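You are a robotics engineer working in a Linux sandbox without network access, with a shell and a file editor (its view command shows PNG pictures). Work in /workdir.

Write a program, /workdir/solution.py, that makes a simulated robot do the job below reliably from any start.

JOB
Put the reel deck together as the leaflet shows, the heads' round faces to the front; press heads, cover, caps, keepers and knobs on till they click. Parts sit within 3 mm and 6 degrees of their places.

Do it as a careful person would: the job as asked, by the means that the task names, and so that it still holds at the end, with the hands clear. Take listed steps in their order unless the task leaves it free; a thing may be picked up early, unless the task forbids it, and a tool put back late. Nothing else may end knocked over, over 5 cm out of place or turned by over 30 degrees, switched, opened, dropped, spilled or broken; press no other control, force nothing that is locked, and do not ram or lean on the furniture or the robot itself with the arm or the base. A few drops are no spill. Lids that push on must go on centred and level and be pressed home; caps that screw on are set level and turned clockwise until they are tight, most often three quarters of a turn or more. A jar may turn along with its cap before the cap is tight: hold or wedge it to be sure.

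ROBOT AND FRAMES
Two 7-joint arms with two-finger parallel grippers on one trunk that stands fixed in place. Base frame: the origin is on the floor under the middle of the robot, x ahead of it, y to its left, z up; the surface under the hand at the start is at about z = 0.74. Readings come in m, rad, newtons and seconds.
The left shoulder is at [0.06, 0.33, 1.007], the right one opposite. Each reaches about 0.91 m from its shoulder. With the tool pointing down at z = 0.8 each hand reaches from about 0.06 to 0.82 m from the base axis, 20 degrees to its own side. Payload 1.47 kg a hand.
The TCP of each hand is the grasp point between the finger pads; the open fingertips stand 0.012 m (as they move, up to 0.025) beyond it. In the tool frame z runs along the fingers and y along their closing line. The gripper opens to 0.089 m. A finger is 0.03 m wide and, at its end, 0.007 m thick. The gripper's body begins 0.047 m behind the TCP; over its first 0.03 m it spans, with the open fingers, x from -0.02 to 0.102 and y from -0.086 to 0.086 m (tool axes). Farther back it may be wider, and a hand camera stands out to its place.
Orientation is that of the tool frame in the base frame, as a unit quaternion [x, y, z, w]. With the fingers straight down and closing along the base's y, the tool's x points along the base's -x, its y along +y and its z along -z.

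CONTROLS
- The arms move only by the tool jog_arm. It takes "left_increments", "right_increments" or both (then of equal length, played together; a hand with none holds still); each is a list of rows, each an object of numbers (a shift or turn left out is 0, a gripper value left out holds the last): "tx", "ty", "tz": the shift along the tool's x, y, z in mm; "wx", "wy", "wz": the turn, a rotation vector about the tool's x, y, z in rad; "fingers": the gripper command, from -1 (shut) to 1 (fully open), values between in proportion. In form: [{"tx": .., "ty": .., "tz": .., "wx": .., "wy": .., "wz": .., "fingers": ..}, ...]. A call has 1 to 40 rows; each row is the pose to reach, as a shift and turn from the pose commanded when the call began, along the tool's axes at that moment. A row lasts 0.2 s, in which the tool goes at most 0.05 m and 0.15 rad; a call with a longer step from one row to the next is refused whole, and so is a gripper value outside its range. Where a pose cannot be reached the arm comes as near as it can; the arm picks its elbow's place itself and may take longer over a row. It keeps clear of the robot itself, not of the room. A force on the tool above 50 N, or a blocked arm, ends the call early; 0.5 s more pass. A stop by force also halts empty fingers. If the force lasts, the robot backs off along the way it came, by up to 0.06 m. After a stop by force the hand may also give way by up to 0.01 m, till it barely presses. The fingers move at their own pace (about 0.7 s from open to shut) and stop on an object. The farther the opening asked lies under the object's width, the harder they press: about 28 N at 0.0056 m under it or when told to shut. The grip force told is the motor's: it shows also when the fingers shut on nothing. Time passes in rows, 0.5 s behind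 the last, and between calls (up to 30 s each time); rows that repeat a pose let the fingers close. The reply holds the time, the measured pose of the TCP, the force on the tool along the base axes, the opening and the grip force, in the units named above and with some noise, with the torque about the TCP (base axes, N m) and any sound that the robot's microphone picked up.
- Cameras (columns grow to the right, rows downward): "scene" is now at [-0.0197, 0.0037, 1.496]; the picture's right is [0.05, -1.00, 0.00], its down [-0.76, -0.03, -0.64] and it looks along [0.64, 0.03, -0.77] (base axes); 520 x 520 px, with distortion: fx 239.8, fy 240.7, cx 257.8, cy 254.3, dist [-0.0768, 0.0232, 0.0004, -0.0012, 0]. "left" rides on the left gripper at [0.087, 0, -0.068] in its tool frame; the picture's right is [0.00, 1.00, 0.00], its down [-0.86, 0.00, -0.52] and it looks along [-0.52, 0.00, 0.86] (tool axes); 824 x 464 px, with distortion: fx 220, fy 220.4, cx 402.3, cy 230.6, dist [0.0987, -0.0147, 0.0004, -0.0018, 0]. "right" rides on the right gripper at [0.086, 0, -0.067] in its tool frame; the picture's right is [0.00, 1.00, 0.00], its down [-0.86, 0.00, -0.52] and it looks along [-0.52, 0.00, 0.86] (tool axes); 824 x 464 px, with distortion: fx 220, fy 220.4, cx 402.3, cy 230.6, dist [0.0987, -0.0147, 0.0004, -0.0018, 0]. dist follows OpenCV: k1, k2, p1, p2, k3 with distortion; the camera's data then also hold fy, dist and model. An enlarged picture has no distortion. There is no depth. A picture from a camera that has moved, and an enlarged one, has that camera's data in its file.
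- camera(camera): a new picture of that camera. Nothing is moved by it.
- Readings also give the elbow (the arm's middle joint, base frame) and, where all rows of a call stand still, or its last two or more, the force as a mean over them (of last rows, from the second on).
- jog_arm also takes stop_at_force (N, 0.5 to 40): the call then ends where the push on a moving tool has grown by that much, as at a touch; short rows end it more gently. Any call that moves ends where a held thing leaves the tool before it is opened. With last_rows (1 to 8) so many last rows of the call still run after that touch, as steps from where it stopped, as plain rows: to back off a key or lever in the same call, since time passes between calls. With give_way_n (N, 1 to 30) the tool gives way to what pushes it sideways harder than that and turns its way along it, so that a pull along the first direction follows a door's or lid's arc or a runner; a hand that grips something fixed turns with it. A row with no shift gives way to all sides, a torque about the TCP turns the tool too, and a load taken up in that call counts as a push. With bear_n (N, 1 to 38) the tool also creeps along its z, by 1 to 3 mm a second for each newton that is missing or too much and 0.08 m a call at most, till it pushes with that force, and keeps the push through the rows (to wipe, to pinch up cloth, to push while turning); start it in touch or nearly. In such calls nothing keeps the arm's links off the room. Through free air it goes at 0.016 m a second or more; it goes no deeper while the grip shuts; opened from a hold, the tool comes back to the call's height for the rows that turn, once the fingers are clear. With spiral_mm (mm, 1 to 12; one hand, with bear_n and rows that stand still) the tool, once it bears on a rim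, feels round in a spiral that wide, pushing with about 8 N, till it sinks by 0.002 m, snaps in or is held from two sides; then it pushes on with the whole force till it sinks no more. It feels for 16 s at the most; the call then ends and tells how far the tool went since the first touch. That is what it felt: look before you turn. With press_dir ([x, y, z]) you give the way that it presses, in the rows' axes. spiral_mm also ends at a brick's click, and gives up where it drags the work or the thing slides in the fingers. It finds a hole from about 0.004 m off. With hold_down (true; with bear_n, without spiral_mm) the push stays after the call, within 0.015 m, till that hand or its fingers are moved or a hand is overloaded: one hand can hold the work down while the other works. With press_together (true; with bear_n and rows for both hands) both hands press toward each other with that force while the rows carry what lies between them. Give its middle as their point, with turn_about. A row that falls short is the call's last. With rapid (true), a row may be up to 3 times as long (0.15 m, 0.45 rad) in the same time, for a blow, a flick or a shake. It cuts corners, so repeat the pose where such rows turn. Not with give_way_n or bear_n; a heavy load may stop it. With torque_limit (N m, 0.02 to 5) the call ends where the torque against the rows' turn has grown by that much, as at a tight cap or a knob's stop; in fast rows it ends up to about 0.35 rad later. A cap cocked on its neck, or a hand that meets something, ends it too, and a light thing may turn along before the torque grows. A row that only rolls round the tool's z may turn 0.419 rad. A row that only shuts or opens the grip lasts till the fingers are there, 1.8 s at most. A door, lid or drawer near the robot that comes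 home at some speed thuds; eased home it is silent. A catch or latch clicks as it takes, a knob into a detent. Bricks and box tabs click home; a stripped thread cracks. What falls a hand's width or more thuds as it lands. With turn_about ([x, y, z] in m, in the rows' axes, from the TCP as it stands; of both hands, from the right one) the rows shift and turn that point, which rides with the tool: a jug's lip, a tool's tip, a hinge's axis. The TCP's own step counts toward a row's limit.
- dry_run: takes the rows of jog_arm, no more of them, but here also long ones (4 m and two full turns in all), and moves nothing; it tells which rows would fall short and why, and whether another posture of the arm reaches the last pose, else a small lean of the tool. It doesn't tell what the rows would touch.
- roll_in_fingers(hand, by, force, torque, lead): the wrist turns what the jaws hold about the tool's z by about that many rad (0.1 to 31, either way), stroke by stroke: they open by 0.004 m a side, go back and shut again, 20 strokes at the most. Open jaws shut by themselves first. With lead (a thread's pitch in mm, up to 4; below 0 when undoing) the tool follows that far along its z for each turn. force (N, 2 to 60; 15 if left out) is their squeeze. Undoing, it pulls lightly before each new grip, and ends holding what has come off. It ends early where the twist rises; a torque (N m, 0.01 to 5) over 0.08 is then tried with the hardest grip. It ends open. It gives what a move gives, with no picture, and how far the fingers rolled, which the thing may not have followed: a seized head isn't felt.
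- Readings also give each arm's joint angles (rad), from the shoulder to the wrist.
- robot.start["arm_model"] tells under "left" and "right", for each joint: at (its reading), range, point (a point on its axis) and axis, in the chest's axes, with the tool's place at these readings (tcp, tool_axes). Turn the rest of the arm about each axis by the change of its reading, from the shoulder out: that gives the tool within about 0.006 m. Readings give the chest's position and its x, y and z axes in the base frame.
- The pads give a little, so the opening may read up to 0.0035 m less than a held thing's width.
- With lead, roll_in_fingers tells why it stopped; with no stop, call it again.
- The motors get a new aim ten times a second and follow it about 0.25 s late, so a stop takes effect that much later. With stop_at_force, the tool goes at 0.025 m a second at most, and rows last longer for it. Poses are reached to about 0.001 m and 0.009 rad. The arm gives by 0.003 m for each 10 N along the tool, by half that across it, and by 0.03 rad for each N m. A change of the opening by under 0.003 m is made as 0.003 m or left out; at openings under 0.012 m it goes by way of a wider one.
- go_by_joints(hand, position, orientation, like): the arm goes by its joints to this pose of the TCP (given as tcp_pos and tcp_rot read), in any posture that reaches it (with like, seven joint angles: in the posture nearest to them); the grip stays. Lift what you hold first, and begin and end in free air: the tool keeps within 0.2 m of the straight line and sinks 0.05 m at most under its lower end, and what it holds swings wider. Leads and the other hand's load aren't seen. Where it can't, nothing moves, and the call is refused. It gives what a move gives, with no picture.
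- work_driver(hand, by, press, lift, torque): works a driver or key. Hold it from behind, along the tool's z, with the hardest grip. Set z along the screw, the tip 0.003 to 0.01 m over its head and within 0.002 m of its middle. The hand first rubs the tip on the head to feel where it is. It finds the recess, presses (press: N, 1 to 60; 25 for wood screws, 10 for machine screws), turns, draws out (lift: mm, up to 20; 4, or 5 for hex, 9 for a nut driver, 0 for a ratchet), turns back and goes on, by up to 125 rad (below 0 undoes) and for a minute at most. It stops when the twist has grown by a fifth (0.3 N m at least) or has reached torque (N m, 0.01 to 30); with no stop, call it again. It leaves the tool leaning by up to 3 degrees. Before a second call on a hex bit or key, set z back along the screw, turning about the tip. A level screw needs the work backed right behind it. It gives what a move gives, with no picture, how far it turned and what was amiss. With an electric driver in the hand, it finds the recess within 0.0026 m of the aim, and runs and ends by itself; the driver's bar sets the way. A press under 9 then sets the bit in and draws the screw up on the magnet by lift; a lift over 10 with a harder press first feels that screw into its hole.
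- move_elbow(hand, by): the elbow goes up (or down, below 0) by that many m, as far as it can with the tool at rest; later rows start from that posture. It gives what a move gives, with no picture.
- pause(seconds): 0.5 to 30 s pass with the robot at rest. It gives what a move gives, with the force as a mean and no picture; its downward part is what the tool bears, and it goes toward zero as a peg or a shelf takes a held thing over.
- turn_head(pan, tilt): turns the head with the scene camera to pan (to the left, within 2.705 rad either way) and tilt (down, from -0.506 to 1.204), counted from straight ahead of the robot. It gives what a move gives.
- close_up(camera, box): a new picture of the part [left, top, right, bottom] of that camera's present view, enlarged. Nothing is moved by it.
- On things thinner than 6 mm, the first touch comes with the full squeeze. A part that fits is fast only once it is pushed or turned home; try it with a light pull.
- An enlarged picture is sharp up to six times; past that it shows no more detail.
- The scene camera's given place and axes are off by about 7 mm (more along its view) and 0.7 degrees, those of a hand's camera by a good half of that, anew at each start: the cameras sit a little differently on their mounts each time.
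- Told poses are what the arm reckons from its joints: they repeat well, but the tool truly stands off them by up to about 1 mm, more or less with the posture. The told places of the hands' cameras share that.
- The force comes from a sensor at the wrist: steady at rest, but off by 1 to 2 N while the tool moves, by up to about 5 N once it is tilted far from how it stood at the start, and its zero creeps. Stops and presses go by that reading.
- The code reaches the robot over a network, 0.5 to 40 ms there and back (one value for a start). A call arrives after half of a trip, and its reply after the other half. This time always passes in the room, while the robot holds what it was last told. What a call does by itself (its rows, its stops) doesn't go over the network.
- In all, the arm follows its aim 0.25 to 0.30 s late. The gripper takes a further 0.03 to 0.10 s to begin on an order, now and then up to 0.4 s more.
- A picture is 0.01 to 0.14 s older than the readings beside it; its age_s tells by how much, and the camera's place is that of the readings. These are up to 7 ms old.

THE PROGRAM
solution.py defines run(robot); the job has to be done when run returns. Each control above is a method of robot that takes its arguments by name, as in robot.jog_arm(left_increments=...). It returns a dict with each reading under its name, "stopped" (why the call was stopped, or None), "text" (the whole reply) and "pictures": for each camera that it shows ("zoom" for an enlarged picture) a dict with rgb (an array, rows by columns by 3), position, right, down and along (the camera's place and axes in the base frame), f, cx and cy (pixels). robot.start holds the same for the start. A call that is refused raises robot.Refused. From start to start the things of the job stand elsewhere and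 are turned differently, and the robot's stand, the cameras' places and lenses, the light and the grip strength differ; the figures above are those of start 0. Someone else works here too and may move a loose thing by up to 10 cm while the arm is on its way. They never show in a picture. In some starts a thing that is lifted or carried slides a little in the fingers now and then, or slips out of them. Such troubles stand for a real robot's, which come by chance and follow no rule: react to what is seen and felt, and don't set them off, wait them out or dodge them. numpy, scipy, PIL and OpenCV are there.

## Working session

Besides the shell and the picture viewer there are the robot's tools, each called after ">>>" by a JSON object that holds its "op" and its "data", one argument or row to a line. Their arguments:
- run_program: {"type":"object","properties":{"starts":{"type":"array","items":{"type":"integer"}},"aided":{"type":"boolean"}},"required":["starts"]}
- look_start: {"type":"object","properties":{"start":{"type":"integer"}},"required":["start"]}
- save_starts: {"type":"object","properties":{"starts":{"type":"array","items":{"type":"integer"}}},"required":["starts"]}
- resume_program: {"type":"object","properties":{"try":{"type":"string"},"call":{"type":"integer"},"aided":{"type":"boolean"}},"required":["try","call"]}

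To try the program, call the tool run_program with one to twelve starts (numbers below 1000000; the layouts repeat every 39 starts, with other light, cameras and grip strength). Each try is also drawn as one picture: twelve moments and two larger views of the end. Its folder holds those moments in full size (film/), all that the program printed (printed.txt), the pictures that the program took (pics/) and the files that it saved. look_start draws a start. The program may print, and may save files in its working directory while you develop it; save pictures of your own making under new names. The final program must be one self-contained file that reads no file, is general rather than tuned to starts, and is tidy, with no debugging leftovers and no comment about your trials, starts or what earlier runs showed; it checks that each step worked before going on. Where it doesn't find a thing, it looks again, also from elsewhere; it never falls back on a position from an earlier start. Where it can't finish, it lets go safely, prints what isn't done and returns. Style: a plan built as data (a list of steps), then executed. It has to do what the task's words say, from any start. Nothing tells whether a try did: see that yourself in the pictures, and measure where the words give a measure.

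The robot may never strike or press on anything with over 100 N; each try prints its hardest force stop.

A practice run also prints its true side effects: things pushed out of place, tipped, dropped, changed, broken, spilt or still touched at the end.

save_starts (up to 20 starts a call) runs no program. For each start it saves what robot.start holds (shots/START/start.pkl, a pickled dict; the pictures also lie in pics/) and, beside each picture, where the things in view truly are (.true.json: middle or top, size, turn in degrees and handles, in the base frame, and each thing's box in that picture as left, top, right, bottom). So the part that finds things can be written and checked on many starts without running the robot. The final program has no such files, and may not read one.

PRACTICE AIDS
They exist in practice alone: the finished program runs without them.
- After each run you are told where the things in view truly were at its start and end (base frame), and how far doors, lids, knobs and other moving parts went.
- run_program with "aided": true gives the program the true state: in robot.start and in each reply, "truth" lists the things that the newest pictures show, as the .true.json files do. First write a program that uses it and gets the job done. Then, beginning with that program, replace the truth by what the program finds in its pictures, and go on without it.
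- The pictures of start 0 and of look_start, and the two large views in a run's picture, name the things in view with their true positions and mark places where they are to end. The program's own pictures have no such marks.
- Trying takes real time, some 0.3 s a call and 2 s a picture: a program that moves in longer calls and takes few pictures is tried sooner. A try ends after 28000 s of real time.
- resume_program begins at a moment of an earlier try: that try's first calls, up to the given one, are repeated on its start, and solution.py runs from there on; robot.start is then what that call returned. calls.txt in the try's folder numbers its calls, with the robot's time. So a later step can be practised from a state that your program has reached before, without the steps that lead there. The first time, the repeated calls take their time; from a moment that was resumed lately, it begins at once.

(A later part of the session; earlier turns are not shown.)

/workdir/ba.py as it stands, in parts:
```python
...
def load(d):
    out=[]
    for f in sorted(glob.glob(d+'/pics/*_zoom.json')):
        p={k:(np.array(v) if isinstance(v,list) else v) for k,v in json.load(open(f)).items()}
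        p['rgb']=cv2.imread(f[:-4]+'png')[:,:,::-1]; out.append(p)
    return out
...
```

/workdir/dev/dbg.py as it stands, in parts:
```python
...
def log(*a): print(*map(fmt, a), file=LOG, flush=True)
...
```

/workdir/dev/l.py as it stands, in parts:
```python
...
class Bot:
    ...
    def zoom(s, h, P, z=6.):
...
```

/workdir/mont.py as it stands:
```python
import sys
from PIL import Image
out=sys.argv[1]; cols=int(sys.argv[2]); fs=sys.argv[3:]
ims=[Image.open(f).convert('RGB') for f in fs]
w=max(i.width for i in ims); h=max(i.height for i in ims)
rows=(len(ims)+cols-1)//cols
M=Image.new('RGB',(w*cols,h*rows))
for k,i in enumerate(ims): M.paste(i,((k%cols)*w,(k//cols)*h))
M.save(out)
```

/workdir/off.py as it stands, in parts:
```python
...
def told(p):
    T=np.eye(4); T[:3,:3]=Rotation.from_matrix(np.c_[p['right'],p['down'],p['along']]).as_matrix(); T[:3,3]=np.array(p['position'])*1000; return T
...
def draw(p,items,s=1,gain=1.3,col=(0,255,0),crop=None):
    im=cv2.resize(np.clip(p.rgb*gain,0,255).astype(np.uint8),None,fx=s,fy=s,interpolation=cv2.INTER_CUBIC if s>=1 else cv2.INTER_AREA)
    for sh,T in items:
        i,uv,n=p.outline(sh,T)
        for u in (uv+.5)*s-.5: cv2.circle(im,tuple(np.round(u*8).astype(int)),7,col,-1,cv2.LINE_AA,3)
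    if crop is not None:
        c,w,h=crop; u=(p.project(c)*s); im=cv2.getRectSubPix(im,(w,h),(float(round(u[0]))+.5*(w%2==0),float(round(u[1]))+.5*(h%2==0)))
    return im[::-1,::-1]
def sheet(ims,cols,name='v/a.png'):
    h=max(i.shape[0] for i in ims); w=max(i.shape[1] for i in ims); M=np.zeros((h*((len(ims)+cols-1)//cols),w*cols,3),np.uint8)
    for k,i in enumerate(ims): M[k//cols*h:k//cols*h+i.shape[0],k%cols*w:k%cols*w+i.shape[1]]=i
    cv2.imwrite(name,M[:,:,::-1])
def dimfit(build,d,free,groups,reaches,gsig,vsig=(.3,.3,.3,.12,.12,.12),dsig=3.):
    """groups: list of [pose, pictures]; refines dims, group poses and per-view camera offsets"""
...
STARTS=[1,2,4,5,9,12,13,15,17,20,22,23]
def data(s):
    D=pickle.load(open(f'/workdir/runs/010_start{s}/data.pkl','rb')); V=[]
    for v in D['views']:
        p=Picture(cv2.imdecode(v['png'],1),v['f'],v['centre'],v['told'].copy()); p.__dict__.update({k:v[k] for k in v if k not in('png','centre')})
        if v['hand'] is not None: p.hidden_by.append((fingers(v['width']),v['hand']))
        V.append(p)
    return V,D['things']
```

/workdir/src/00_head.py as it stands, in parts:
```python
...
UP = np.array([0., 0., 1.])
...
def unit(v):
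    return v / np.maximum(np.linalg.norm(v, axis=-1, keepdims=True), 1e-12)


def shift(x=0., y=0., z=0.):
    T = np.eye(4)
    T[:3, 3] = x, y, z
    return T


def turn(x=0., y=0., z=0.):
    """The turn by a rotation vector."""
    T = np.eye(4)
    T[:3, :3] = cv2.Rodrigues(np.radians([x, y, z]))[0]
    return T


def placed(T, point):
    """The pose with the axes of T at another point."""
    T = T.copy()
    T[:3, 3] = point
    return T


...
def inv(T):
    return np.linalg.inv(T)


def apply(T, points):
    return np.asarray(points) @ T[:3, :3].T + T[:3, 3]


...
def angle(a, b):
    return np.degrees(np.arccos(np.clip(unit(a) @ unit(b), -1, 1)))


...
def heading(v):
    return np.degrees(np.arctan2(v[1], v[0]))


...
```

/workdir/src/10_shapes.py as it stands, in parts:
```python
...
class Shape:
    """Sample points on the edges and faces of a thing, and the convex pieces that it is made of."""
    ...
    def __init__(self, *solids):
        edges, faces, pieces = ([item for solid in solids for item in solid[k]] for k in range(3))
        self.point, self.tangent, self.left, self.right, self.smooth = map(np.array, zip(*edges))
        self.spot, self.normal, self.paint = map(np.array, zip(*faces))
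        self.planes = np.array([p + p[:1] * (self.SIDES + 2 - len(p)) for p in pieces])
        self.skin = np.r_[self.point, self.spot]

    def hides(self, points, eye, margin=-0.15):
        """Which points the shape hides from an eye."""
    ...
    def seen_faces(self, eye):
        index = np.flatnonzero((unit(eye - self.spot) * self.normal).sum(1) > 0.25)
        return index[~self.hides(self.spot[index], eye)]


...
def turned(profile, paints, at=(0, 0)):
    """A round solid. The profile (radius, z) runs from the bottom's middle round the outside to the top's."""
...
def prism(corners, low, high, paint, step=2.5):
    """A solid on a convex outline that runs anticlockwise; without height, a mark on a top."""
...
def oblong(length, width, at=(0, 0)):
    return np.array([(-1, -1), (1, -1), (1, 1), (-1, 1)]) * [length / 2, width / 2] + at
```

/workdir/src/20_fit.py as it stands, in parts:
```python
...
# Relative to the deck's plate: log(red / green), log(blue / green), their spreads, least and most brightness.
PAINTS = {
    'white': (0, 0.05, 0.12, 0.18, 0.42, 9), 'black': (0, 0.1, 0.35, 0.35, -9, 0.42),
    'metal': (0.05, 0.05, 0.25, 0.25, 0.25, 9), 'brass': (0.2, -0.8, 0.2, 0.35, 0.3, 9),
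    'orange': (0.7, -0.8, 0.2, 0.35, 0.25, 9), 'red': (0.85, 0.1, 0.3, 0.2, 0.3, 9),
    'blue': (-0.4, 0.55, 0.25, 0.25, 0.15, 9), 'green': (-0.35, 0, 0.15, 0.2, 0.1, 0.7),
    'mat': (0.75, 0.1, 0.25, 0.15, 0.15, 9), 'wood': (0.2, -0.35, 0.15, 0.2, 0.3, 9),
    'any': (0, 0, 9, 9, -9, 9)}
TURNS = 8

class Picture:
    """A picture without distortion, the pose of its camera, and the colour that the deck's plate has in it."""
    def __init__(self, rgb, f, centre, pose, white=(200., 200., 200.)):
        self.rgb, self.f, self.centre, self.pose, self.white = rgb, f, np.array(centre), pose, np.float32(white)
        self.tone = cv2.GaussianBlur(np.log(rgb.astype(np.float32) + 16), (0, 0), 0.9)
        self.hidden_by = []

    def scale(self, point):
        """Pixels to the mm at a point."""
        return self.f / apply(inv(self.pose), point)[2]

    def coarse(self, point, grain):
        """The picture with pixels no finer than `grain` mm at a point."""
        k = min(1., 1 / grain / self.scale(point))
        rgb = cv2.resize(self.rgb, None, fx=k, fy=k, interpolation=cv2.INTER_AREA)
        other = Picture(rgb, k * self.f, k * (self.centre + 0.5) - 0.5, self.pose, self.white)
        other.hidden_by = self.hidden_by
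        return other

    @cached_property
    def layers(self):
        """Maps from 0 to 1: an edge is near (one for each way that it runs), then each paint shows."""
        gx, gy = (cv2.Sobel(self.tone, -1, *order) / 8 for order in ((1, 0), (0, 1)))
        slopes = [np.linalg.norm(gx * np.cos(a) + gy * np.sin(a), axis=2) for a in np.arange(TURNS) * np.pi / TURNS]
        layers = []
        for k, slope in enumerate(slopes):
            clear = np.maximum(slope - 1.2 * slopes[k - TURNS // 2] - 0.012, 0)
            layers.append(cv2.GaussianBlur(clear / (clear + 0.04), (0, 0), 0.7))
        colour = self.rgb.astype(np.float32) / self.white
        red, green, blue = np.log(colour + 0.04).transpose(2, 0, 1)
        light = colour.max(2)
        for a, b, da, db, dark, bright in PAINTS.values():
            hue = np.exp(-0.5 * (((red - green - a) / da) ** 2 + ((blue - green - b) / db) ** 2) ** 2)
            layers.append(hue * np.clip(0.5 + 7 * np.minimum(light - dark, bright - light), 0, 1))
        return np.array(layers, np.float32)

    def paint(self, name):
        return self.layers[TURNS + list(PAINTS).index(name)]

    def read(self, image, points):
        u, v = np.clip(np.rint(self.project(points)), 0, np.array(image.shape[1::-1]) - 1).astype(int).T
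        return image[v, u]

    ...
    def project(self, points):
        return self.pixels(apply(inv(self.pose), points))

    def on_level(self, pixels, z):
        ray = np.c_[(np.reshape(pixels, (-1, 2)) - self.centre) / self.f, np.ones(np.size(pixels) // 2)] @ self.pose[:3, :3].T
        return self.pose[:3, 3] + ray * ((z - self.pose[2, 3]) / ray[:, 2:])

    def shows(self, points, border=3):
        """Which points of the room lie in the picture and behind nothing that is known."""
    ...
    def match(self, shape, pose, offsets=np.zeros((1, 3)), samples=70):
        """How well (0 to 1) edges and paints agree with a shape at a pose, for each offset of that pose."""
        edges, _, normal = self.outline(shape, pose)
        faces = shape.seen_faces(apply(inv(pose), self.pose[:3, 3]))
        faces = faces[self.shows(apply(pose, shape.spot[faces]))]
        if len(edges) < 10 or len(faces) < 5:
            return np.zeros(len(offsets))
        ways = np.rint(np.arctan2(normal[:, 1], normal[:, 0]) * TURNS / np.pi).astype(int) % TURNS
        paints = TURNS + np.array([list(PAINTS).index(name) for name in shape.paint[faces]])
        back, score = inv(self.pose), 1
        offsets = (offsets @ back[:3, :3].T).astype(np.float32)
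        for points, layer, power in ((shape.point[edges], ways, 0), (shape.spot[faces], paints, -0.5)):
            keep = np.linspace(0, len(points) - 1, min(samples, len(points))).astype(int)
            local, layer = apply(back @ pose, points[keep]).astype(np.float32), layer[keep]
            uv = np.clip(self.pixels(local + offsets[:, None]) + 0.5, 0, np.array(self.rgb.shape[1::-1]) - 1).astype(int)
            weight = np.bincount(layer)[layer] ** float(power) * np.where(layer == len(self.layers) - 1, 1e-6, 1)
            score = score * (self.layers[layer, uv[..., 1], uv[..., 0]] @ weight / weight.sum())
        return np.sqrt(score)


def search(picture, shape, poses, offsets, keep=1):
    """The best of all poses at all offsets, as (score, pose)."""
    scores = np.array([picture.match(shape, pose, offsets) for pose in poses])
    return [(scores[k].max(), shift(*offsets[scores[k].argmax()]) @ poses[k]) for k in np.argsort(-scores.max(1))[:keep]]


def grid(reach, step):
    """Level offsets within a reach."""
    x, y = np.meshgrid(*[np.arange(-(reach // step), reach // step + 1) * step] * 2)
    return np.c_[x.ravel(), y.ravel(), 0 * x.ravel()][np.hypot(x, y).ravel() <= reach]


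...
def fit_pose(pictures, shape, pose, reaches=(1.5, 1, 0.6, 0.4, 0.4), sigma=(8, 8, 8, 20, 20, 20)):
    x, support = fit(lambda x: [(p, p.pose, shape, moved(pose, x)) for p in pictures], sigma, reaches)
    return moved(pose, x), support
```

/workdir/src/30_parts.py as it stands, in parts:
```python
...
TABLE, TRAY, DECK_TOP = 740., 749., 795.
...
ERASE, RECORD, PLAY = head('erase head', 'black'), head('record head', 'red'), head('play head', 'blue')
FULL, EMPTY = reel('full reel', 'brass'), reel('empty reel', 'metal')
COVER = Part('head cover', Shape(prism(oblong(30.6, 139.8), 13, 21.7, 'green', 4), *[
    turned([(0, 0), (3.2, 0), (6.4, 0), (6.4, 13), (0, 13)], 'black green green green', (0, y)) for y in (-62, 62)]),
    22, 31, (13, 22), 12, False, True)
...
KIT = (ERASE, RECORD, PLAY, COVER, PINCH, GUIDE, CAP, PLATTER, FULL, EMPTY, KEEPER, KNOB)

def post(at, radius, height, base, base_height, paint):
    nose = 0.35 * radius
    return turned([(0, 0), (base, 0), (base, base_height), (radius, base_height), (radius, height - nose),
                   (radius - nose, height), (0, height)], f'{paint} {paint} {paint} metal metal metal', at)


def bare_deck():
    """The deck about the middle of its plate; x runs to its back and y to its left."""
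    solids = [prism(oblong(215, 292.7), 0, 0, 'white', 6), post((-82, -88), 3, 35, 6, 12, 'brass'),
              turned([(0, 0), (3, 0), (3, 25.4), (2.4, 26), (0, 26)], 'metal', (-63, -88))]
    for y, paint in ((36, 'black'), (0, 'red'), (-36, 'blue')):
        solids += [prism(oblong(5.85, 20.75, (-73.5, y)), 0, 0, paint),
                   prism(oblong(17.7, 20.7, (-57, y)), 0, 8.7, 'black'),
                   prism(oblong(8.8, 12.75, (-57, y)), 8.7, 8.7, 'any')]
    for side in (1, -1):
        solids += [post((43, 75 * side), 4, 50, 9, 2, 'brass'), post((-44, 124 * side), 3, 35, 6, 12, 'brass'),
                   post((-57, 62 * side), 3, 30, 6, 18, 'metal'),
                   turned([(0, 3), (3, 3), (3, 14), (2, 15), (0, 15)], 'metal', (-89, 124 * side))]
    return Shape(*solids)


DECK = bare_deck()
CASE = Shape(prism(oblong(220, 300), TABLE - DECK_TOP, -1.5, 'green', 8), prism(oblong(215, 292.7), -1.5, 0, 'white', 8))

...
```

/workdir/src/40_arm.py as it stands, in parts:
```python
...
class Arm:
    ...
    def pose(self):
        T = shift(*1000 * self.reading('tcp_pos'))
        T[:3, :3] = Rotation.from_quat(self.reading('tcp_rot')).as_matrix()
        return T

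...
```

```bash
cd /workdir; sed -n 3,12p runs/010_start13/log.txt | cut -c1-200; sed -n 27,40p runs/010_start17/log.txt | cut -c1-200; python - <<'E'
import json,glob
for f in sorted(glob.glob('/workdir/runs/010_start13/pics/*zoom.json'))[9:14]:
    j=json.load(open(f)); print(f[-13:],{k:j[k] for k in j if k in('age_s','position','t')})
E
```

```text
   #12 10.10 go_ l  [638.9, -68.7, 958.3] F [-0.2, 0.2, 0.0] w 88.90 0.00 
   #13 11.10 jog l  [639.1, -68.4, 958.6] F [-0.3, 0.1, 0.0] w 88.90 0.10 
   #15 12.70 go_ l  [559.7, -160.7, 925.0] F [0.0, -0.1, 0.4] w 88.90 0.00 
   #16 13.70 jog l  [559.9, -160.4, 925.2] F [-0.1, 0.2, -0.1] w 88.90 0.10 
   #18 15.80 go_ l  [582.1, -78.2, 948.2] F [-0.1, -0.6, 0.1] w 88.90 0.10 
   #19 16.80 jog l  [582.3, -78.4, 948.1] F [0.1, -0.1, -0.3] w 88.90 0.00 
   #21 19.50 go_ l  [645.6, -47.6, 952.7] F [0.0, -0.3, -0.3] w 88.90 0.10 
   #22 20.40 jog l  [645.6, -47.5, 952.6] F [-0.3, 0.1, -0.1] w 88.90 0.00 
   #24 22.20 go_ l  [600.6, -117.9, 954.5] F [-0.1, 0.0, 0.2] w 88.90 0.10 
   #25 23.20 jog l  [600.7, -117.7, 954.7] F [0.0, 0.1, 0.0] w 88.90 0.10 
   #47 48.30 go_ l  [300.0, 550.4, 1050.2] F [0.1, -0.2, 0.8] w 39.90 0.10 
   #48 52.40 go_ r  [600.6, -75.2, 958.5] F [-0.5, 0.5, -0.6] w 88.80 0.00 
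   #49 53.30 jog r  [600.5, -75.4, 958.7] F [-0.6, 0.3, -0.6] w 88.80 0.00 
   #51 54.80 go_ r  [529.6, -20.3, 924.0] F [0.7, 1.4, -0.9] w 88.80 0.00 
   #52 55.70 jog r  [529.3, -19.9, 924.0] F [0.5, 1.6, -1.0] w 88.80 0.00 
   #54 58.70 go_ r  [531.7, -121.6, 946.5] F [1.3, -0.1, -0.1] w 88.80 0.10 
   #55 59.60 jog r  [531.7, -121.7, 946.6] F [1.0, -0.1, -0.4] w 88.80 0.00 
   #57 62.10 go_ r  [593.8, -125.3, 959.0] F [-0.1, -0.4, 0.0] w 88.80 0.10 
   #58 63.00 jog r  [593.6, -125.3, 959.2] F [0.1, -0.7, 0.1] w 88.80 0.20 
   #60 65.00 go_ r  [604.4, -104.6, 960.1] F [-0.3, -0.4, -0.2] w 88.80 0.10 
   #61 66.00 jog r  [604.2, -104.7, 960.2] F [-0.3, -0.4, -0.4] w 88.80 0.00 
   #63 67.30 jog r  [604.3, -104.8, 979.9] F [-0.1, -0.3, -0.2] w 39.90 0.00 
   #64 69.00 go_ r  [500.1, -458.2, 877.0] F [0.0, 0.0, -0.2] w 39.90 0.00 
   #65 70.00 jog r  [500.5, -458.0, 877.2] F [0.0, 0.1, -0.4] w 39.90 0.10 
016_zoom.json {'position': [0.6225, 0.0277, 1.0091], 'age_s': 0.028}
019_zoom.json {'position': [0.5786, -0.1468, 1.0318], 'age_s': 0.047}
023_zoom.json {'position': [0.6293, -0.0947, 1.0449], 'age_s': 0.044}
026_zoom.json {'position': [0.6457, -0.1052, 1.0452], 'age_s': 0.053}
030_zoom.json {'position': [0.506, -0.152, 0.9965], 'age_s': 0.033}
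```

```bash
cd /workdir; python t5.py >/dev/null; cat >> off.py <<'E'
def caldata(s):
    V,th=data(s); C=pickle.load(open('/workdir/cal10.pkl','rb'))[s]
    for p in V:
        if p.side: p.pose=p.told@C[p.side][0]; p.white=np.float32(C[p.side][2])
        else: p.pose=p.told@C['scene']; p.white=np.float32(C['scene_white'])
    return V,th,C['left'][1]
BY={k.name:k for k in KIT}
E
cat > t7.py <<'E'
exec(open('off.py').read())
import matplotlib; matplotlib.use('Agg'); import matplotlib.pyplot as plt
S={}
def add(k,p,pts):
    pts=pts[p.shows(pts)]
    if len(pts)<3: return
    c=p.read(p.rgb,pts)/p.white; l=np.log(c+.04); S.setdefault(k,[]).append(np.c_[l[:,0]-l[:,1],l[:,2]-l[:,1],c.max(1)][np.random.permutation(len(c))[:25]])
for s in STARTS:
    V,th,deck=caldata(s)
    for p in V[1:]:
        if p.tag=='cal':
            f=DECK.seen_faces(apply(inv(deck),p.pose[:3,3]))
            for k in('red','blue'): add('deck '+k,p,apply(deck,DECK.spot[f][DECK.paint[f]==k]))
            continue
        for t in th:
            if t['name'] not in BY or t['tilt'] not in(0,180): continue
            part=BY[t['name']]; c=np.array(t['centre'])*1000
            if not p.shows(c[None],40)[0] or not part.round: continue
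            T=shift(*c)@turn(x=t['tilt'])@shift(z=-part.height/2)
            T,sup=fit_pose([p],part.shape,T,(4,3,2,1.5,1),(4,4,.1,.1,.1,.1))
            if sup<.3: continue
            f=part.shape.seen_faces(apply(inv(T),p.pose[:3,3]))
            for k in set(part.shape.paint[f])-{'any'}: add(t['name']+' '+k,p,apply(T,part.shape.spot[f][part.shape.paint[f]==k]))
        G=grid(600,14)
        R=np.array([t['centre'] for t in th if t['name'] in('full reel','empty reel')])*1000
        for r in R:
            P=G+[*r[:2],749]; P=P[(np.abs(P[:,1]-r[1]+np.sign(r[1])*50)<70)&(P[:,0]<r[0]-70)&(P[:,0]>r[0]-200)]; add('mat',p,P)
            P=G+[*r[:2],740]; P=P[(np.abs(P[:,1]-r[1]-np.sign(r[1])*170)<35)&(np.abs(P[:,0]-r[0]+50)<120)]; add('wood',p,P)
ks=sorted(S); fig,ax=plt.subplots(4,5,figsize=(18,12))
for a,k in zip(ax.ravel(),ks):
    x=np.concatenate(S[k]); a.scatter(x[:,0],x[:,1],c=x[:,2],s=3,vmin=0,vmax=1.3,cmap='jet'); a.set_title(k+' '+str(np.percentile(x[:,2],[5,50,95]))); a.set_xlim(-.8,1.4); a.set_ylim(-1.5,1); a.grid()
plt.tight_layout(); plt.savefig('v/a.png',dpi=85); print(ks)
E
python t7.py
```

```text
Traceback (most recent call last):
  File "/workdir/t7.py", line 2, in <module>
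    import matplotlib; matplotlib.use('Agg'); import matplotlib.pyplot as plt
    ^^^^^^^^^^^^^^^^^
ModuleNotFoundError: No module named 'matplotlib'
```

```bash
cd /workdir; sed -i '/^import matplotlib/d; /^ks=sorted/,$d' t7.py; cat >> t7.py <<'E'
for k in sorted(S):
    x=np.concatenate(S[k]); q=np.percentile(x,[3,15,50,85,97],axis=0); print('%-22s'%k,len(x),'a',q[:,0],'b',q[:,1],'L',q[:,2])
E
python t7.py
```

```text
black knob black       1551 a [-0.03  0.04  0.32  0.5   0.71] b [-0.25 -0.11 -0.01  0.06  0.11] L [0.08 0.12 0.18 0.26 0.37]
black knob metal       1426 a [-0.11 -0.08 -0.06 -0.04 -0.01] b [0.04 0.09 0.13 0.15 0.18] L [0.54 0.93 1.27 1.49 1.72]
deck blue              1428 a [-0.38 -0.36 -0.31 -0.25 -0.15] b [0.27 0.41 0.46 0.49 0.51] L [0.4  0.49 0.66 0.77 0.86]
deck red               1428 a [0.53 0.75 0.85 0.92 0.99] b [-0.11 -0.06 -0.01  0.02  0.05] L [0.48 0.57 0.72 0.81 0.89]
empty reel black       1000 a [-0.04 -0.02  0.01  0.08  0.24] b [-0.16 -0.05  0.01  0.05  0.08] L [0.02 0.09 0.27 0.33 0.4 ]
empty reel metal       989 a [-0.06 -0.03  0.01  0.05  0.4 ] b [-0.09 -0.04  0.01  0.08  0.11] L [0.15 0.48 0.89 1.07 1.27]
full reel black        875 a [-0.06 -0.04 -0.01  0.24  0.45] b [-0.84 -0.36  0.07  0.11  0.14] L [0.02 0.11 0.31 0.47 0.56]
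full reel brass        871 a [-0.06  0.02  0.15  0.24  0.65] b [-1.05 -0.64 -0.53 -0.22  0.07] L [0.11 0.48 1.02 1.19 1.33]
guide roller black     432 a [-0.11 -0.03  0.09  0.44  0.75] b [-0.33 -0.17 -0.02  0.12  0.23] L [0.01 0.05 0.11 0.21 0.36]
guide roller metal     1800 a [-0.09 -0.06 -0.04  0.2   0.39] b [-0.03  0.04  0.1   0.14  0.16] L [0.35 0.42 0.93 1.33 1.47]
mat                    4835 a [-0.17  0.42  0.48  0.51  0.54] b [-0.31 -0.02  0.01  0.04  0.09] L [0.3  0.49 0.62 0.71 0.82]
pinch roller black     625 a [-0.05 -0.03  0.02  0.3   0.79] b [-0.48 -0.14  0.04  0.09  0.12] L [0.05 0.09 0.22 0.31 0.34]
pinch roller brass     175 a [-0.05 -0.04  0.12  0.2   0.23] b [-0.84 -0.75 -0.61 -0.31 -0.09] L [0.58 0.68 1.02 1.12 1.26]
reel keeper orange     2073 a [0.49 0.53 0.59 0.66 0.72] b [-0.87 -0.76 -0.63 -0.49 -0.4 ] L [0.36 0.45 0.67 0.88 0.97]
reel platter black     1475 a [-0.05 -0.03 -0.02  0.01  0.04] b [0.02 0.05 0.08 0.1  0.12] L [0.25 0.27 0.3  0.33 0.36]
reel platter metal     701 a [0.15 0.17 0.42 0.5  0.54] b [-0.31 -0.27 -0.04  0.01  0.04] L [0.32 0.35 0.42 0.53 0.61]
roller cap white       2522 a [-0.06 -0.04  0.04  0.11  0.15] b [-0.1  -0.01  0.05  0.09  0.11] L [0.53 0.64 0.84 1.27 1.42]
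wood                   1739 a [0.09 0.12 0.15 0.19 0.21] b [-0.37 -0.32 -0.25 -0.17 -0.12] L [0.73 0.78 0.9  1.02 1.14]
```

```bash
cd /workdir; python - <<'E'
s=open('src/20_fit.py').read()
a=s.index('PAINTS = {'); b=s.index('TURNS = 8')
s=s[:a]+'''PAINTS = {
    'white': (0.03, 0.05, 0.15, 0.15, 0.48, 9), 'black': (0.15, 0, 0.6, 0.45, -9, 0.42),
    'metal': (0.02, 0.06, 0.18, 0.17, 0.36, 9), 'brass': (0.2, -0.7, 0.22, 0.38, 0.3, 9),
    'orange': (0.62, -0.68, 0.24, 0.38, 0.25, 9), 'red': (0.88, 0, 0.26, 0.25, 0.3, 9),
    'blue': (-0.35, 0.5, 0.3, 0.3, 0.15, 9), 'green': (-0.3, 0, 0.17, 0.2, 0.1, 0.75),
    'mat': (0.5, 0.02, 0.17, 0.14, 0.2, 9), 'wood': (0.17, -0.28, 0.13, 0.17, 0.35, 9),
    'any': (0, 0, 9, 9, -9, 9)}
'''+s[b:]
s=s.replace('''        paints = TURNS + np.array([list(PAINTS).index(name) for name in shape.paint[faces]])
''','''        ray, out = unit(pose[:3, 3] - self.pose[:3, 3]), shape.normal[faces] @ pose[:3, :3].T
        mirrors_ground = (shape.paint[faces] == 'metal') & (ray[2] - 2 * (out @ ray) * out[:, 2] < 0)
        paints = TURNS + np.array([list(PAINTS).index(p) for p in np.where(mirrors_ground, 'any', shape.paint[faces])])
''')
open('src/20_fit.py','w').write(s)
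s=open('src/10_shapes.py').read()
s=s.replace('''        self.skin = np.r_[self.point, self.spot]
''','''        self.skin = np.r_[self.point, self.spot]
        self.solids = [np.array([edge[0] for edge in solid[0]]) for solid in solids]
''')
open('src/10_shapes.py','w').write(s)
s=open('src/30_parts.py').read()
a=s.index('def post('); b=s.index('DECK = bare_deck()')
s=s[:a]+'''def post(at, radius, height, base, base_height, paint):
    nose = 0.35 * radius
    return [turned([(0, 0), (base, 0), (base, base_height), (0, base_height)], paint, at),
            turned([(0, base_height), (radius, base_height), (radius, height - nose), (radius - nose, height),
                    (0, height)], 'metal', at)]


def bare_deck():
    """The deck about the middle of its plate; x runs to its back and y to its left."""
    solids = [prism(oblong(215, 292.7), 0, 0, 'white', 4), *post((-82, -88), 3, 35, 6, 12, 'brass'),
              turned([(0, 0), (3, 0), (3, 25.4), (2.4, 26), (0, 26)], 'metal', (-63, -88))]
    for y, paint in ((36, 'black'), (0, 'red'), (-36, 'blue')):
        solids += [prism(oblong(5.85, 20.75, (-73.5, y)), 0, 0, paint),
                   prism(oblong(17.7, 20.7, (-57, y)), 0, 8.7, 'black'),
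                   prism(oblong(8.8, 12.75, (-57, y)), 8.7, 8.7, 'any')]
    for side in (1, -1):
        solids += [*post((43, 75 * side), 4, 50, 9, 2, 'brass'), *post((-44, 124 * side), 3, 35, 6, 12, 'brass'),
                   *post((-57, 62 * side), 3, 30, 6, 18, 'metal'),
                   turned([(0, 3), (3, 3), (3, 14), (2, 15), (0, 15)], 'metal', (-89, 124 * side))]
    return Shape(*solids)


'''+s[b:]
open('src/30_parts.py','w').write(s)
E
cat > src/50_bench.py <<'E'


# ---------------------------------------------------------------- what lies where

class Thing:
    """A part at a pose."""

    def __init__(self, part, pose, score=1.):
        self.part, self.pose, self.score = part, pose, score

    @property
    def middle(self):
        return apply(self.pose, UP * self.part.height / 2)


def rests(part):
    """The ways in which a part may stand, lean or lie, as turns."""
    if part.round:
        tilts = (30, 90, 150) if part.width < 30 else (15,)
        ways = [turn(z=a) @ turn(y=tilt) for tilt in tilts for a in range(0, 360, 20 if tilt == 90 else 45)]
        return ways + [np.eye(4), turn(x=180)]
    if part is COVER:
        return [turn(z=a) @ turn(y=tilt) for tilt in (0, 55, -55) for a in range(0, 180, 5 if tilt == 0 else 10)]
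    return [turn(z=a) @ down for down in (np.eye(4), turn(y=-90), turn(y=90), turn(x=90), turn(x=-90))
            for a in range(0, 360, 15)]


def set_on(part, axes, point):
    """The pose with these axes whose middle is over a point and whose lowest spot is level with it."""
    middle = axes[:3, 2] * part.height / 2
    return placed(axes, point - [middle[0], middle[1], (part.shape.skin @ axes[2, :3]).min()])


def blobs(picture, part, scale):
    """Pixels at which a patch of the part's paints and size shows, the clearest first."""
    paints = {'black'} if part in (FULL, EMPTY) else set(part.shape.paint) - {'any', 'brass'}
    share = np.max([picture.paint(name) for name in paints], axis=0)
    sigma = 0.33 * scale * (60 if part is COVER else part.width)
    stands_out = cv2.GaussianBlur(share, (0, 0), sigma) - cv2.GaussianBlur(share, (0, 0), 2 * sigma)
    peak = stands_out == cv2.dilate(stands_out, np.ones((2 * int(sigma) + 3,) * 2, np.uint8))
    v, u = np.nonzero(peak & (stands_out > 0.1))
    return np.c_[u, v][np.argsort(-stands_out[v, u])]


def examine(picture, part, point, reach):
    """The part as it best fits a picture when it rests within a reach of a point."""
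    grain = 2.5 if part in (COVER, FULL, EMPTY) else 1.
    rough = picture.coarse(point, grain)
    found = []
    for score, pose in search(rough, part.shape, [set_on(part, axes, point) for axes in rests(part)],
                              grid(reach, 1.4 * grain), keep=4):
        if score > 0.3:
            pose, _ = fit_pose([picture], part.shape, pose, np.array([2, 1.5, 1, 0.7]) * grain, (3, 3, 0.1, 12, 12, 12))
            found.append(Thing(part, pose, picture.coarse(point, 0.4).match(part.shape, pose, samples=300)[0]))
    return max(found, key=lambda thing: thing.score, default=None)
E
python - <<'E'
s=open('/workdir/src/20_fit.py').read()
s=s.replace('''        k = min(1., 1 / grain / self.scale(point))
        rgb = cv2.resize(self.rgb, None, fx=k, fy=k, interpolation=cv2.INTER_AREA)
        other = Picture(rgb, k * self.f, k * (self.centre + 0.5) - 0.5, self.pose, self.white)
        other.hidden_by = self.hidden_by
        return other
''','''        k = min(1., 1.2 ** -round(np.log(grain * self.scale(point)) / np.log(1.2)))
        if k not in self.shrunk:
            rgb = cv2.resize(self.rgb, None, fx=k, fy=k, interpolation=cv2.INTER_AREA)
            self.shrunk[k] = Picture(rgb, k * self.f, k * (self.centre + 0.5) - 0.5, self.pose, self.white)
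        self.shrunk[k].pose, self.shrunk[k].hidden_by = self.pose, self.hidden_by
        return self.shrunk[k]
''').replace("self.hidden_by = []\n","self.hidden_by, self.shrunk = [], {}\n")
open('/workdir/src/20_fit.py','w').write(s)
E
cat > t8.py <<'E'
exec(open('off.py').read())
import time
res={}
for s in map(int,sys.argv[1:]):
    V,th,deck=caldata(s); t0=time.time()
    d=np.array([t for t in th if t['name']=='reel deck'][0]['centre'])*1000
    tiles=V[1:9]; cs=np.array([d[:2]+(x,y) for y in (430,160,-160,-430) for x in(-120,110)]); F=[]; n=0
    for k,p in enumerate(tiles):
        p.hidden_by=[(CASE,deck)]; c=np.r_[cs[k],750]
        for part in KIT:
            q=p.coarse(c,1.5)
            for P in q.on_level(blobs(q,part,q.scale(c))[:14],749+part.height*.6):
                if np.linalg.norm(cs-P[:2],axis=1).argmin()!=k or not(-270<P[0]-d[0]<230) or abs(P[1]-d[1])>600 or not p.shows(P[None])[0]: continue
                if P[0]-d[0]>120 and abs(P[1]-d[1])<190: continue
                n+=1; f=examine(p,part,np.r_[P[:2],749],25 if part is COVER else 5+.15*part.width)
                if f: f.k=k; F.append(f)
    F.sort(key=lambda f:-f.score); sites=[]
    for f in F:
        for S in sites:
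            if np.linalg.norm((S[0].middle-f.middle)[:2])<.4*(S[0].part.width+f.part.width): S.append(f); break
        else: sites.append([f])
    print('== start',s,n,'exams',round(time.time()-t0,1),'s')
    for S in sites[:22]:
        f=S[0]; t=min(th,key=lambda t:np.linalg.norm(np.array(t['centre'])*1000-f.middle)); e=f.middle-np.array(t['centre'])*1000
        tr=(t['name'],t['tilt'],e.round().astype(int).tolist()) if np.linalg.norm(e)<25 else ''
        print(' %.2f %-12s tilt %3d'%(f.score,f.part.name,angle(f.pose[:3,2],UP)),'' if tr and tr[0]==f.part.name else '??',tr[1:] if tr and tr[0]==f.part.name else tr,'|',[(g.part.name[:7],round(float(g.score),2)) for g in S[1:] if g.part is not f.part][:1])
    res[s]=[(S[0].part.name,S[0].pose,S[0].k,S[0].score) for S in sites]
    sheet([draw(tiles[k],[(BY[n].shape,T)],s=2,gain=1,crop=(apply(T,[0,0,8]),150,150))[::-1,::-1] for n,T,k,sc in res[s][:22]],11,f'v/s{s}.png')
E
python t8.py 13 22
```

```text
== start 13 252 exams 17.6 s
 0.87 guide roller tilt   0  (0, [2, -1, 0]) | [('roller ', 0.69)]
 0.87 reel platter tilt   1  (0, [-2, -2, 0]) | [('black k', 0.67)]
 0.87 pinch roller tilt 179  (0, [1, 0, 0]) | [('black k', 0.71)]
 0.86 roller cap   tilt   1  (0, [1, 0, 0]) | [('guide r', 0.54)]
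 0.84 reel keeper  tilt 179  (180, [-9, 5, 9]) | []
 0.84 black knob   tilt   2  (0, [3, 0, 0]) | [('roller ', 0.61)]
 0.84 reel platter tilt   0  (0, [-7, -5, 9]) | [('black k', 0.66)]
 0.83 roller cap   tilt   1  (0, [1, 0, 0]) | [('guide r', 0.57)]
 0.82 roller cap   tilt   2  (0, [3, 0, 0]) | [('guide r', 0.47)]
 0.81 guide roller tilt   1  (0, [1, -1, 0]) | [('roller ', 0.7)]
 0.81 reel keeper  tilt   4  (0, [2, 0, 0]) | []
 0.79 black knob   tilt  26  (27, [-5, -5, 9]) | [('guide r', 0.57)]
 0.77 empty reel   tilt   0  (0, [-3, -2, 1]) | [('pinch r', 0.62)]
 0.76 head cover   tilt   2 ??  | [('erase h', 0.29)]
 0.72 erase head   tilt  89  (90, [-4, 0, 0]) | [('roller ', 0.71)]
 0.70 full reel    tilt   0  (0, [3, -1, 0]) | [('black k', 0.62)]
 0.68 roller cap   tilt 144 ??  | []
 0.67 roller cap   tilt  92 ??  | [('reel pl', 0.51)]
 0.66 record head  tilt  90 ??  | [('roller ', 0.62)]
 0.66 play head    tilt   1 ??  | [('black k', 0.42)]
 0.63 roller cap   tilt 142 ??  | [('guide r', 0.49)]
 0.63 roller cap   tilt  31 ??  | []
== start 22 282 exams 20.0 s
 0.88 reel platter tilt   1  (0, [0, -1, 0]) | [('black k', 0.64)]
 0.87 guide roller tilt 179  (0, [-2, -1, 0]) | [('roller ', 0.65)]
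 0.86 guide roller tilt   1  (0, [-2, -2, 0]) | [('black k', 0.67)]
 0.85 black knob   tilt   0  (0, [-3, -2, 1]) | [('roller ', 0.71)]
 0.85 black knob   tilt   3  (0, [-2, -2, 0]) | [('roller ', 0.71)]
 0.82 roller cap   tilt   1  (0, [-2, -2, 0]) | [('guide r', 0.54)]
 0.81 reel platter tilt   1  (0, [-3, -2, 0]) | [('black k', 0.59)]
 0.80 reel keeper  tilt   3  (0, [-2, -1, 0]) | []
 0.80 reel keeper  tilt   2  (0, [0, -2, 0]) | []
 0.79 pinch roller tilt 178  (0, [-2, -2, 0]) | [('black k', 0.64)]
 0.78 empty reel   tilt   0  (0, [0, -1, 1]) | [('full re', 0.61)]
 0.74 head cover   tilt   3 ??  | [('guide r', 0.34)]
 0.70 erase head   tilt  88  (90, [1, -1, 0]) | [('guide r', 0.66)]
 0.66 play head    tilt   1 ??  | [('guide r', 0.35)]
 0.66 roller cap   tilt 179  (180, [-9, -8, 9]) | [('guide r', 0.43)]
 0.64 roller cap   tilt  89 ??  | [('reel pl', 0.39)]
 0.62 roller cap   tilt  88  (90, [-10, -8, 10]) | [('guide r', 0.48)]
 0.62 roller cap   tilt 146 ??  | [('guide r', 0.53)]
 0.61 record head  tilt   1 ??  | [('black k', 0.36)]
 0.60 roller cap   tilt 152 ??  | [('guide r', 0.59)]
 0.60 roller cap   tilt  89 ??  | [('reel pl', 0.51)]
 0.60 roller cap   tilt 146 ??  | [('erase h', 0.34)]
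```

```bash
cd /workdir; python mont.py v/a.png 1 v/s13.png v/s22.png
```

```text
(no output)
```

View /workdir/v/a.png

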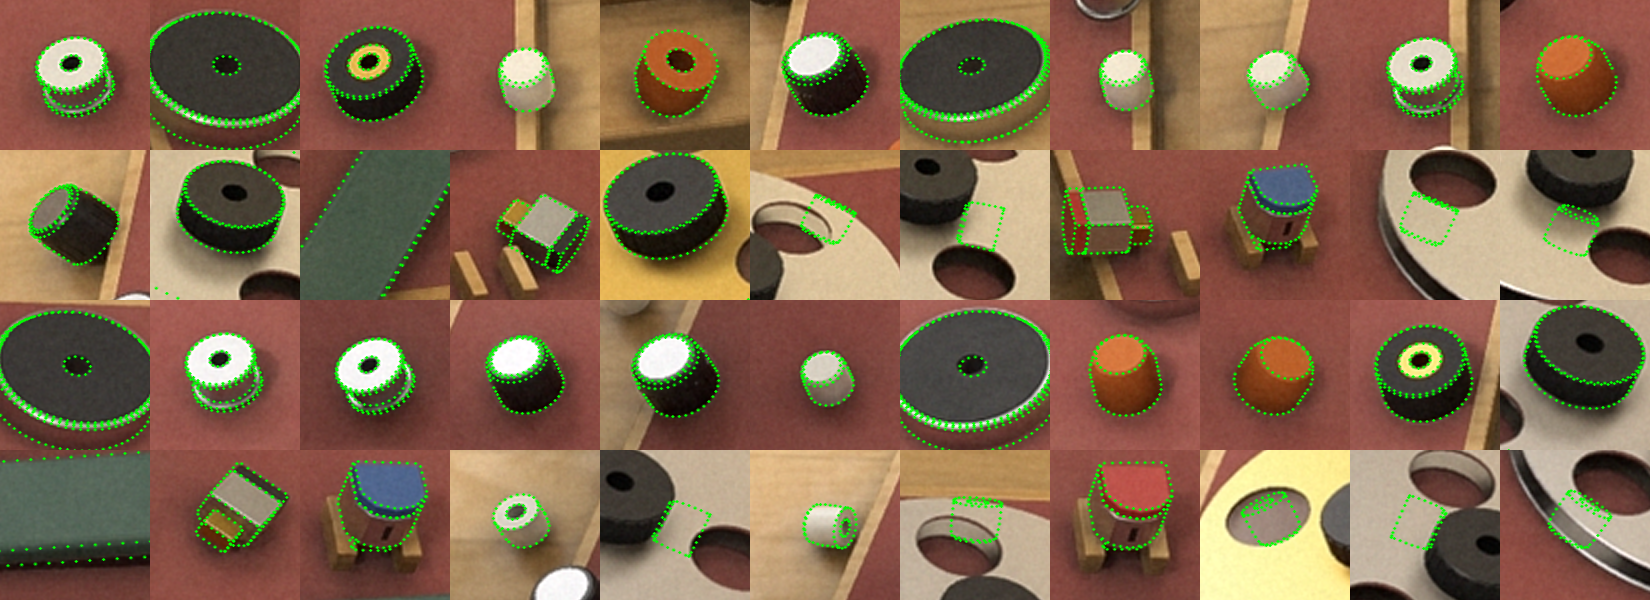

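```bash
cd /workdir; sed -i "s/'brass': (0.2, -0.7, 0.22, 0.38, 0.3, 9)/'brass': (0.14, -0.65, 0.27, 0.42, 0.3, 9)/; s/layers.append(cv2.GaussianBlur(clear \/ (clear + 0.04), (0, 0), 0.7))/layers.append(cv2.GaussianBlur(clear \/ (clear + 0.02), (0, 0), 0.7))/" src/20_fit.py
cat >> src/50_bench.py <<'E'


class Relief:
    """The heights of the bench, on a grid."""
    CELL, CORNER, SIZE = 1.5, np.array([150., -900.]), (640, 1200)

    def __init__(self, z=None):
        self.z = np.full(self.SIZE, TABLE, np.float32) if z is None else z

    def cells(self, points):
        return np.clip(np.rint((points[..., :2] - self.CORNER) / self.CELL), 0, np.array(self.SIZE) - 1).astype(np.int32)

    def points(self, z):
        cells = np.indices(self.SIZE).reshape(2, -1).T
        return np.c_[cells * self.CELL + self.CORNER, np.full(len(cells), z)]

    def at(self, points):
        cells = self.cells(points)
        return self.z[cells[..., 0], cells[..., 1]]

    def add(self, points):
        """Raises the ground under the hull of the points to the highest of them."""
        cells = self.cells(points)
        (a, b), (c, d) = cells.min(0), cells.max(0) + 1
        block = np.zeros((c - a, d - b), np.float32)
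        cv2.fillConvexPoly(block, cv2.convexHull((cells - (a, b))[:, ::-1].astype(np.int32)), float(points[:, 2].max()))
        self.z[a:c, b:d] = np.maximum(self.z[a:c, b:d], block)

    def grown(self, margin):
        size = 2 * int(round(margin / self.CELL)) + 1
        return Relief(cv2.dilate(self.z, cv2.getStructuringElement(cv2.MORPH_ELLIPSE, (size, size))))


class Bench:
    """What is known of the table: the deck, the trays, and the loose and the mounted things."""

    def __init__(self, deck):
        self.deck, self.loose, self.mounted, self.mistaken = deck, [], [], []
        self.ground, self.trays = Relief(), []
        self.frame = shift(*deck[:2, 3], TABLE)
        self.tiles = apply(self.frame, [(x, y, TRAY - TABLE) for y in (430, 160, -160, -430) for x in (-120, 110)])

    def known(self, things):
        return [(CASE, self.deck), (DECK, self.deck)] + [(thing.part.shape, thing.pose) for thing in things]

    def tile_of(self, points):
        return np.linalg.norm(points[:, None, :2] - self.tiles[:, :2], axis=2).argmin(1)

    def painted(self, pictures, paint, z):
        """Where on the grid a paint shows at a height."""
        points = self.ground.points(z)
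        tile, share = self.tile_of(points), np.zeros(len(points), np.float32)
        for k, picture in pictures.items():
            index = np.flatnonzero((tile == k) & (np.abs(points - self.tiles[k]).max(1) < 190))
            index = index[picture.shows(points[index])]
            share[index] = picture.read(picture.paint(paint), points[index])
        return cv2.morphologyEx((share > 0.5).astype(np.uint8).reshape(Relief.SIZE), cv2.MORPH_OPEN, np.ones((2, 2)))

    def find_trays(self, pictures):
        """Enters the trays by their red mats, and the leaflet that stands behind and between them."""
        _, label, stats, _ = cv2.connectedComponentsWithStats(self.painted(pictures, 'mat', TRAY))
        for k in 1 + np.argsort(-stats[1:, cv2.CC_STAT_AREA])[:2]:
            middle, size, slant = cv2.minAreaRect((np.argwhere(label == k) * Relief.CELL + Relief.CORNER).astype(np.float32))
            self.trays.append(np.c_[cv2.boxPoints((middle, np.add(size, 12), slant)), [TRAY] * 4])
            self.ground.add(self.trays[-1])
E
cat > t9.py <<'E'
exec(open('off.py').read())
import time
ims=[]
for s in STARTS:
    V,th,deck=caldata(s); t0=time.time(); B=Bench(deck); P=dict(enumerate(V[1:9]))
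    B.find_trays(P); t=time.time()-t0
    a,b=sorted([T.mean(0) for T in B.trays],key=lambda p:p[1]); yaw=heading(b-a)-90; F=shift(*(a+b)[:2]/2,TABLE)@turn(z=yaw)
    print(s,round(t,1),'yaw',round(yaw,1),'deck in F',apply(inv(F),deck[:3,3])[:2].round(),[(np.round(apply(inv(F),T).min(0)[:2]).tolist(),np.round(apply(inv(F),T).max(0)[:2]).tolist(),np.linalg.norm(np.diff(T[:3],axis=0),axis=1).round().tolist()) for T in B.trays])
    p=V[0]; im=p.rgb.copy()
    for T in B.trays: cv2.polylines(im,[np.round(p.project(T)*8).astype(np.int32)],True,(0,255,0),1,cv2.LINE_AA,3)
    for x in(-250,200,250): cv2.polylines(im,[np.round(p.project(apply(F,[[x,-200,0],[x,200,0]]))*8).astype(np.int32)],False,(0,0,255),1,cv2.LINE_AA,3)
    L=[[180,-200,0],[180,200,0],[280,200,270],[280,-200,270]]; cv2.polylines(im,[np.round(p.project(apply(F,L))*8).astype(np.int32)],True,(255,0,255),1,cv2.LINE_AA,3)
    ims.append(im[20:420])
sheet(ims[:4]+ims[6:7]+ims[-1:],3)
E
python t9.py
```

```text
1 0.9 yaw -0.1 deck in F [38.  8.] [([-159.0, 186.0], [159.0, 443.0], [256.0, 318.0]), ([-159.0, -444.0], [159.0, -184.0], [259.0, 318.0])]
2 0.6 yaw 0.0 deck in F [50. -6.] [([-174.0, 179.0], [174.0, 474.0], [260.0, 320.0]), ([-164.0, -461.0], [164.0, -192.0], [258.0, 319.0])]
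4 0.6 yaw -0.1 deck in F [-4.  5.] [([-158.0, 186.0], [158.0, 444.0], [316.0, 258.0]), ([-163.0, -449.0], [163.0, -181.0], [256.0, 317.0])]
5 0.7 yaw -0.9 deck in F [45. 10.] [([-161.0, 193.0], [161.0, 456.0], [318.0, 258.0]), ([-170.0, -467.0], [170.0, -182.0], [258.0, 319.0])]
9 0.6 yaw 0.5 deck in F [31.  5.] [([-168.0, 174.0], [168.0, 452.0], [319.0, 259.0]), ([-162.0, -445.0], [162.0, -181.0], [319.0, 258.0])]
12 0.6 yaw 0.6 deck in F [ 21. -17.] [([-170.0, 171.0], [170.0, 456.0], [320.0, 259.0]), ([-160.0, -448.0], [160.0, -180.0], [318.0, 264.0])]
13 0.8 yaw -0.2 deck in F [37. -2.] [([-161.0, 185.0], [161.0, 446.0], [320.0, 260.0]), ([-160.0, -445.0], [160.0, -185.0], [320.0, 258.0])]
15 0.6 yaw -0.8 deck in F [44.  2.] [([-161.0, 183.0], [161.0, 446.0], [258.0, 318.0]), ([-161.0, -447.0], [161.0, -182.0], [317.0, 258.0])]
17 0.6 yaw 1.1 deck in F [44. -3.] [([-165.0, 179.0], [165.0, 451.0], [261.0, 320.0]), ([-161.0, -446.0], [161.0, -184.0], [318.0, 256.0])]
20 0.7 yaw 0.6 deck in F [39. -6.] [([-162.0, 183.0], [162.0, 448.0], [320.0, 259.0]), ([-162.0, -447.0], [162.0, -184.0], [320.0, 259.0])]
22 0.6 yaw -0.2 deck in F [42.  3.] [([-161.0, 184.0], [161.0, 446.0], [319.0, 258.0]), ([-159.0, -446.0], [159.0, -184.0], [318.0, 261.0])]
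23 0.6 yaw 0.3 deck in F [32.  2.] [([-159.0, 185.0], [159.0, 443.0], [258.0, 318.0]), ([-160.0, -444.0], [160.0, -184.0], [318.0, 258.0])]
```

View /workdir/v/a.png

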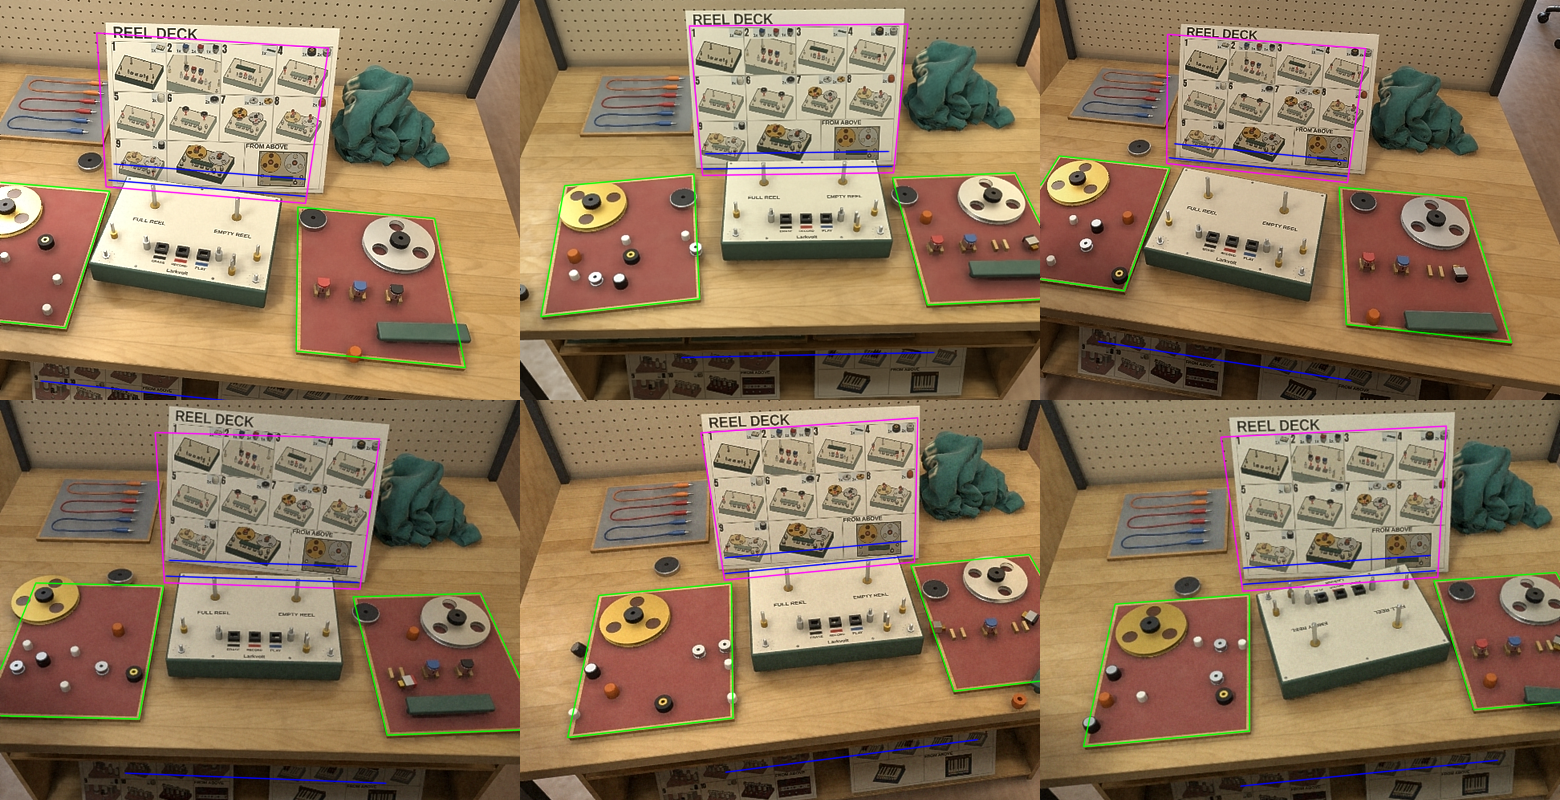

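```bash
cd /workdir; cat > t10.py <<'E'
exec(open('off.py').read())
from scipy.optimize import least_squares
# top corners and lower corners picked by white mask, start 5 and 4
for s in (4,5,13,1):
    V,th,deck=caldata(s); p=V[0]; B=Bench(deck); B.find_trays(dict(enumerate(V[1:9]))); c=np.mean(B.trays,axis=(0,1))
    best=[]
    q=p.coarse(c,3)
    for lean in (10,15,20,25):
      for w in(380,390,400,410):
        for h in(290,300,310,320):
            S=Shape(prism(oblong(h,w,(h/2,0)),-1,0,'white',16))
            (sc,T),=search(q,S,[shift(c[0]+200,c[1],740)@turn(y=lean-90)],grid(60,3)); best.append((sc,lean,w,h,T))
    sc,lean,w,h,T=max(best,key=lambda b:b[0])
    build=lambda d:Shape(prism(oblong(d['h'],d['w'],(d['h']/2,0)),-1,0,'white',8))
    g=[[T,[p]+[v for v in V if v.tag=='cal']]]
    d,_=dimfit(build,dict(w=w,h=h),['w','h'],g,[8,6,4,3,2,2],(10,10,.5,1,5,2),dsig=10)
    T=g[0][0]; print(s,round(sc,2),lean,w,h,T[:3,3]-c,angle(T[:3,0],UP),heading(T[:,1])-90)
E
python t10.py
```

```text
support 0.625 {'w': 408.21, 'h': 306.57}
4 0.79 15 410 310 [204.46 -32.42  -9.  ] 15.964863532676011 2.186070868525775
support 0.249 {'w': 410.97, 'h': 299.11}
5 0.73 25 410 300 [220.04 -20.08  -8.97] 23.689784480266006 -0.8365253100350003
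support 0.39 {'w': 412.12, 'h': 299.84}
13 0.79 20 410 300 [205.35  -6.06  -8.97] 20.9499582868573 -0.02499712003047705
support 0.324 {'w': 382.74, 'h': 299.62}
1 0.76 25 380 300 [203.51   2.47  -8.96] 23.950976490784416 0.5805728260211254
```

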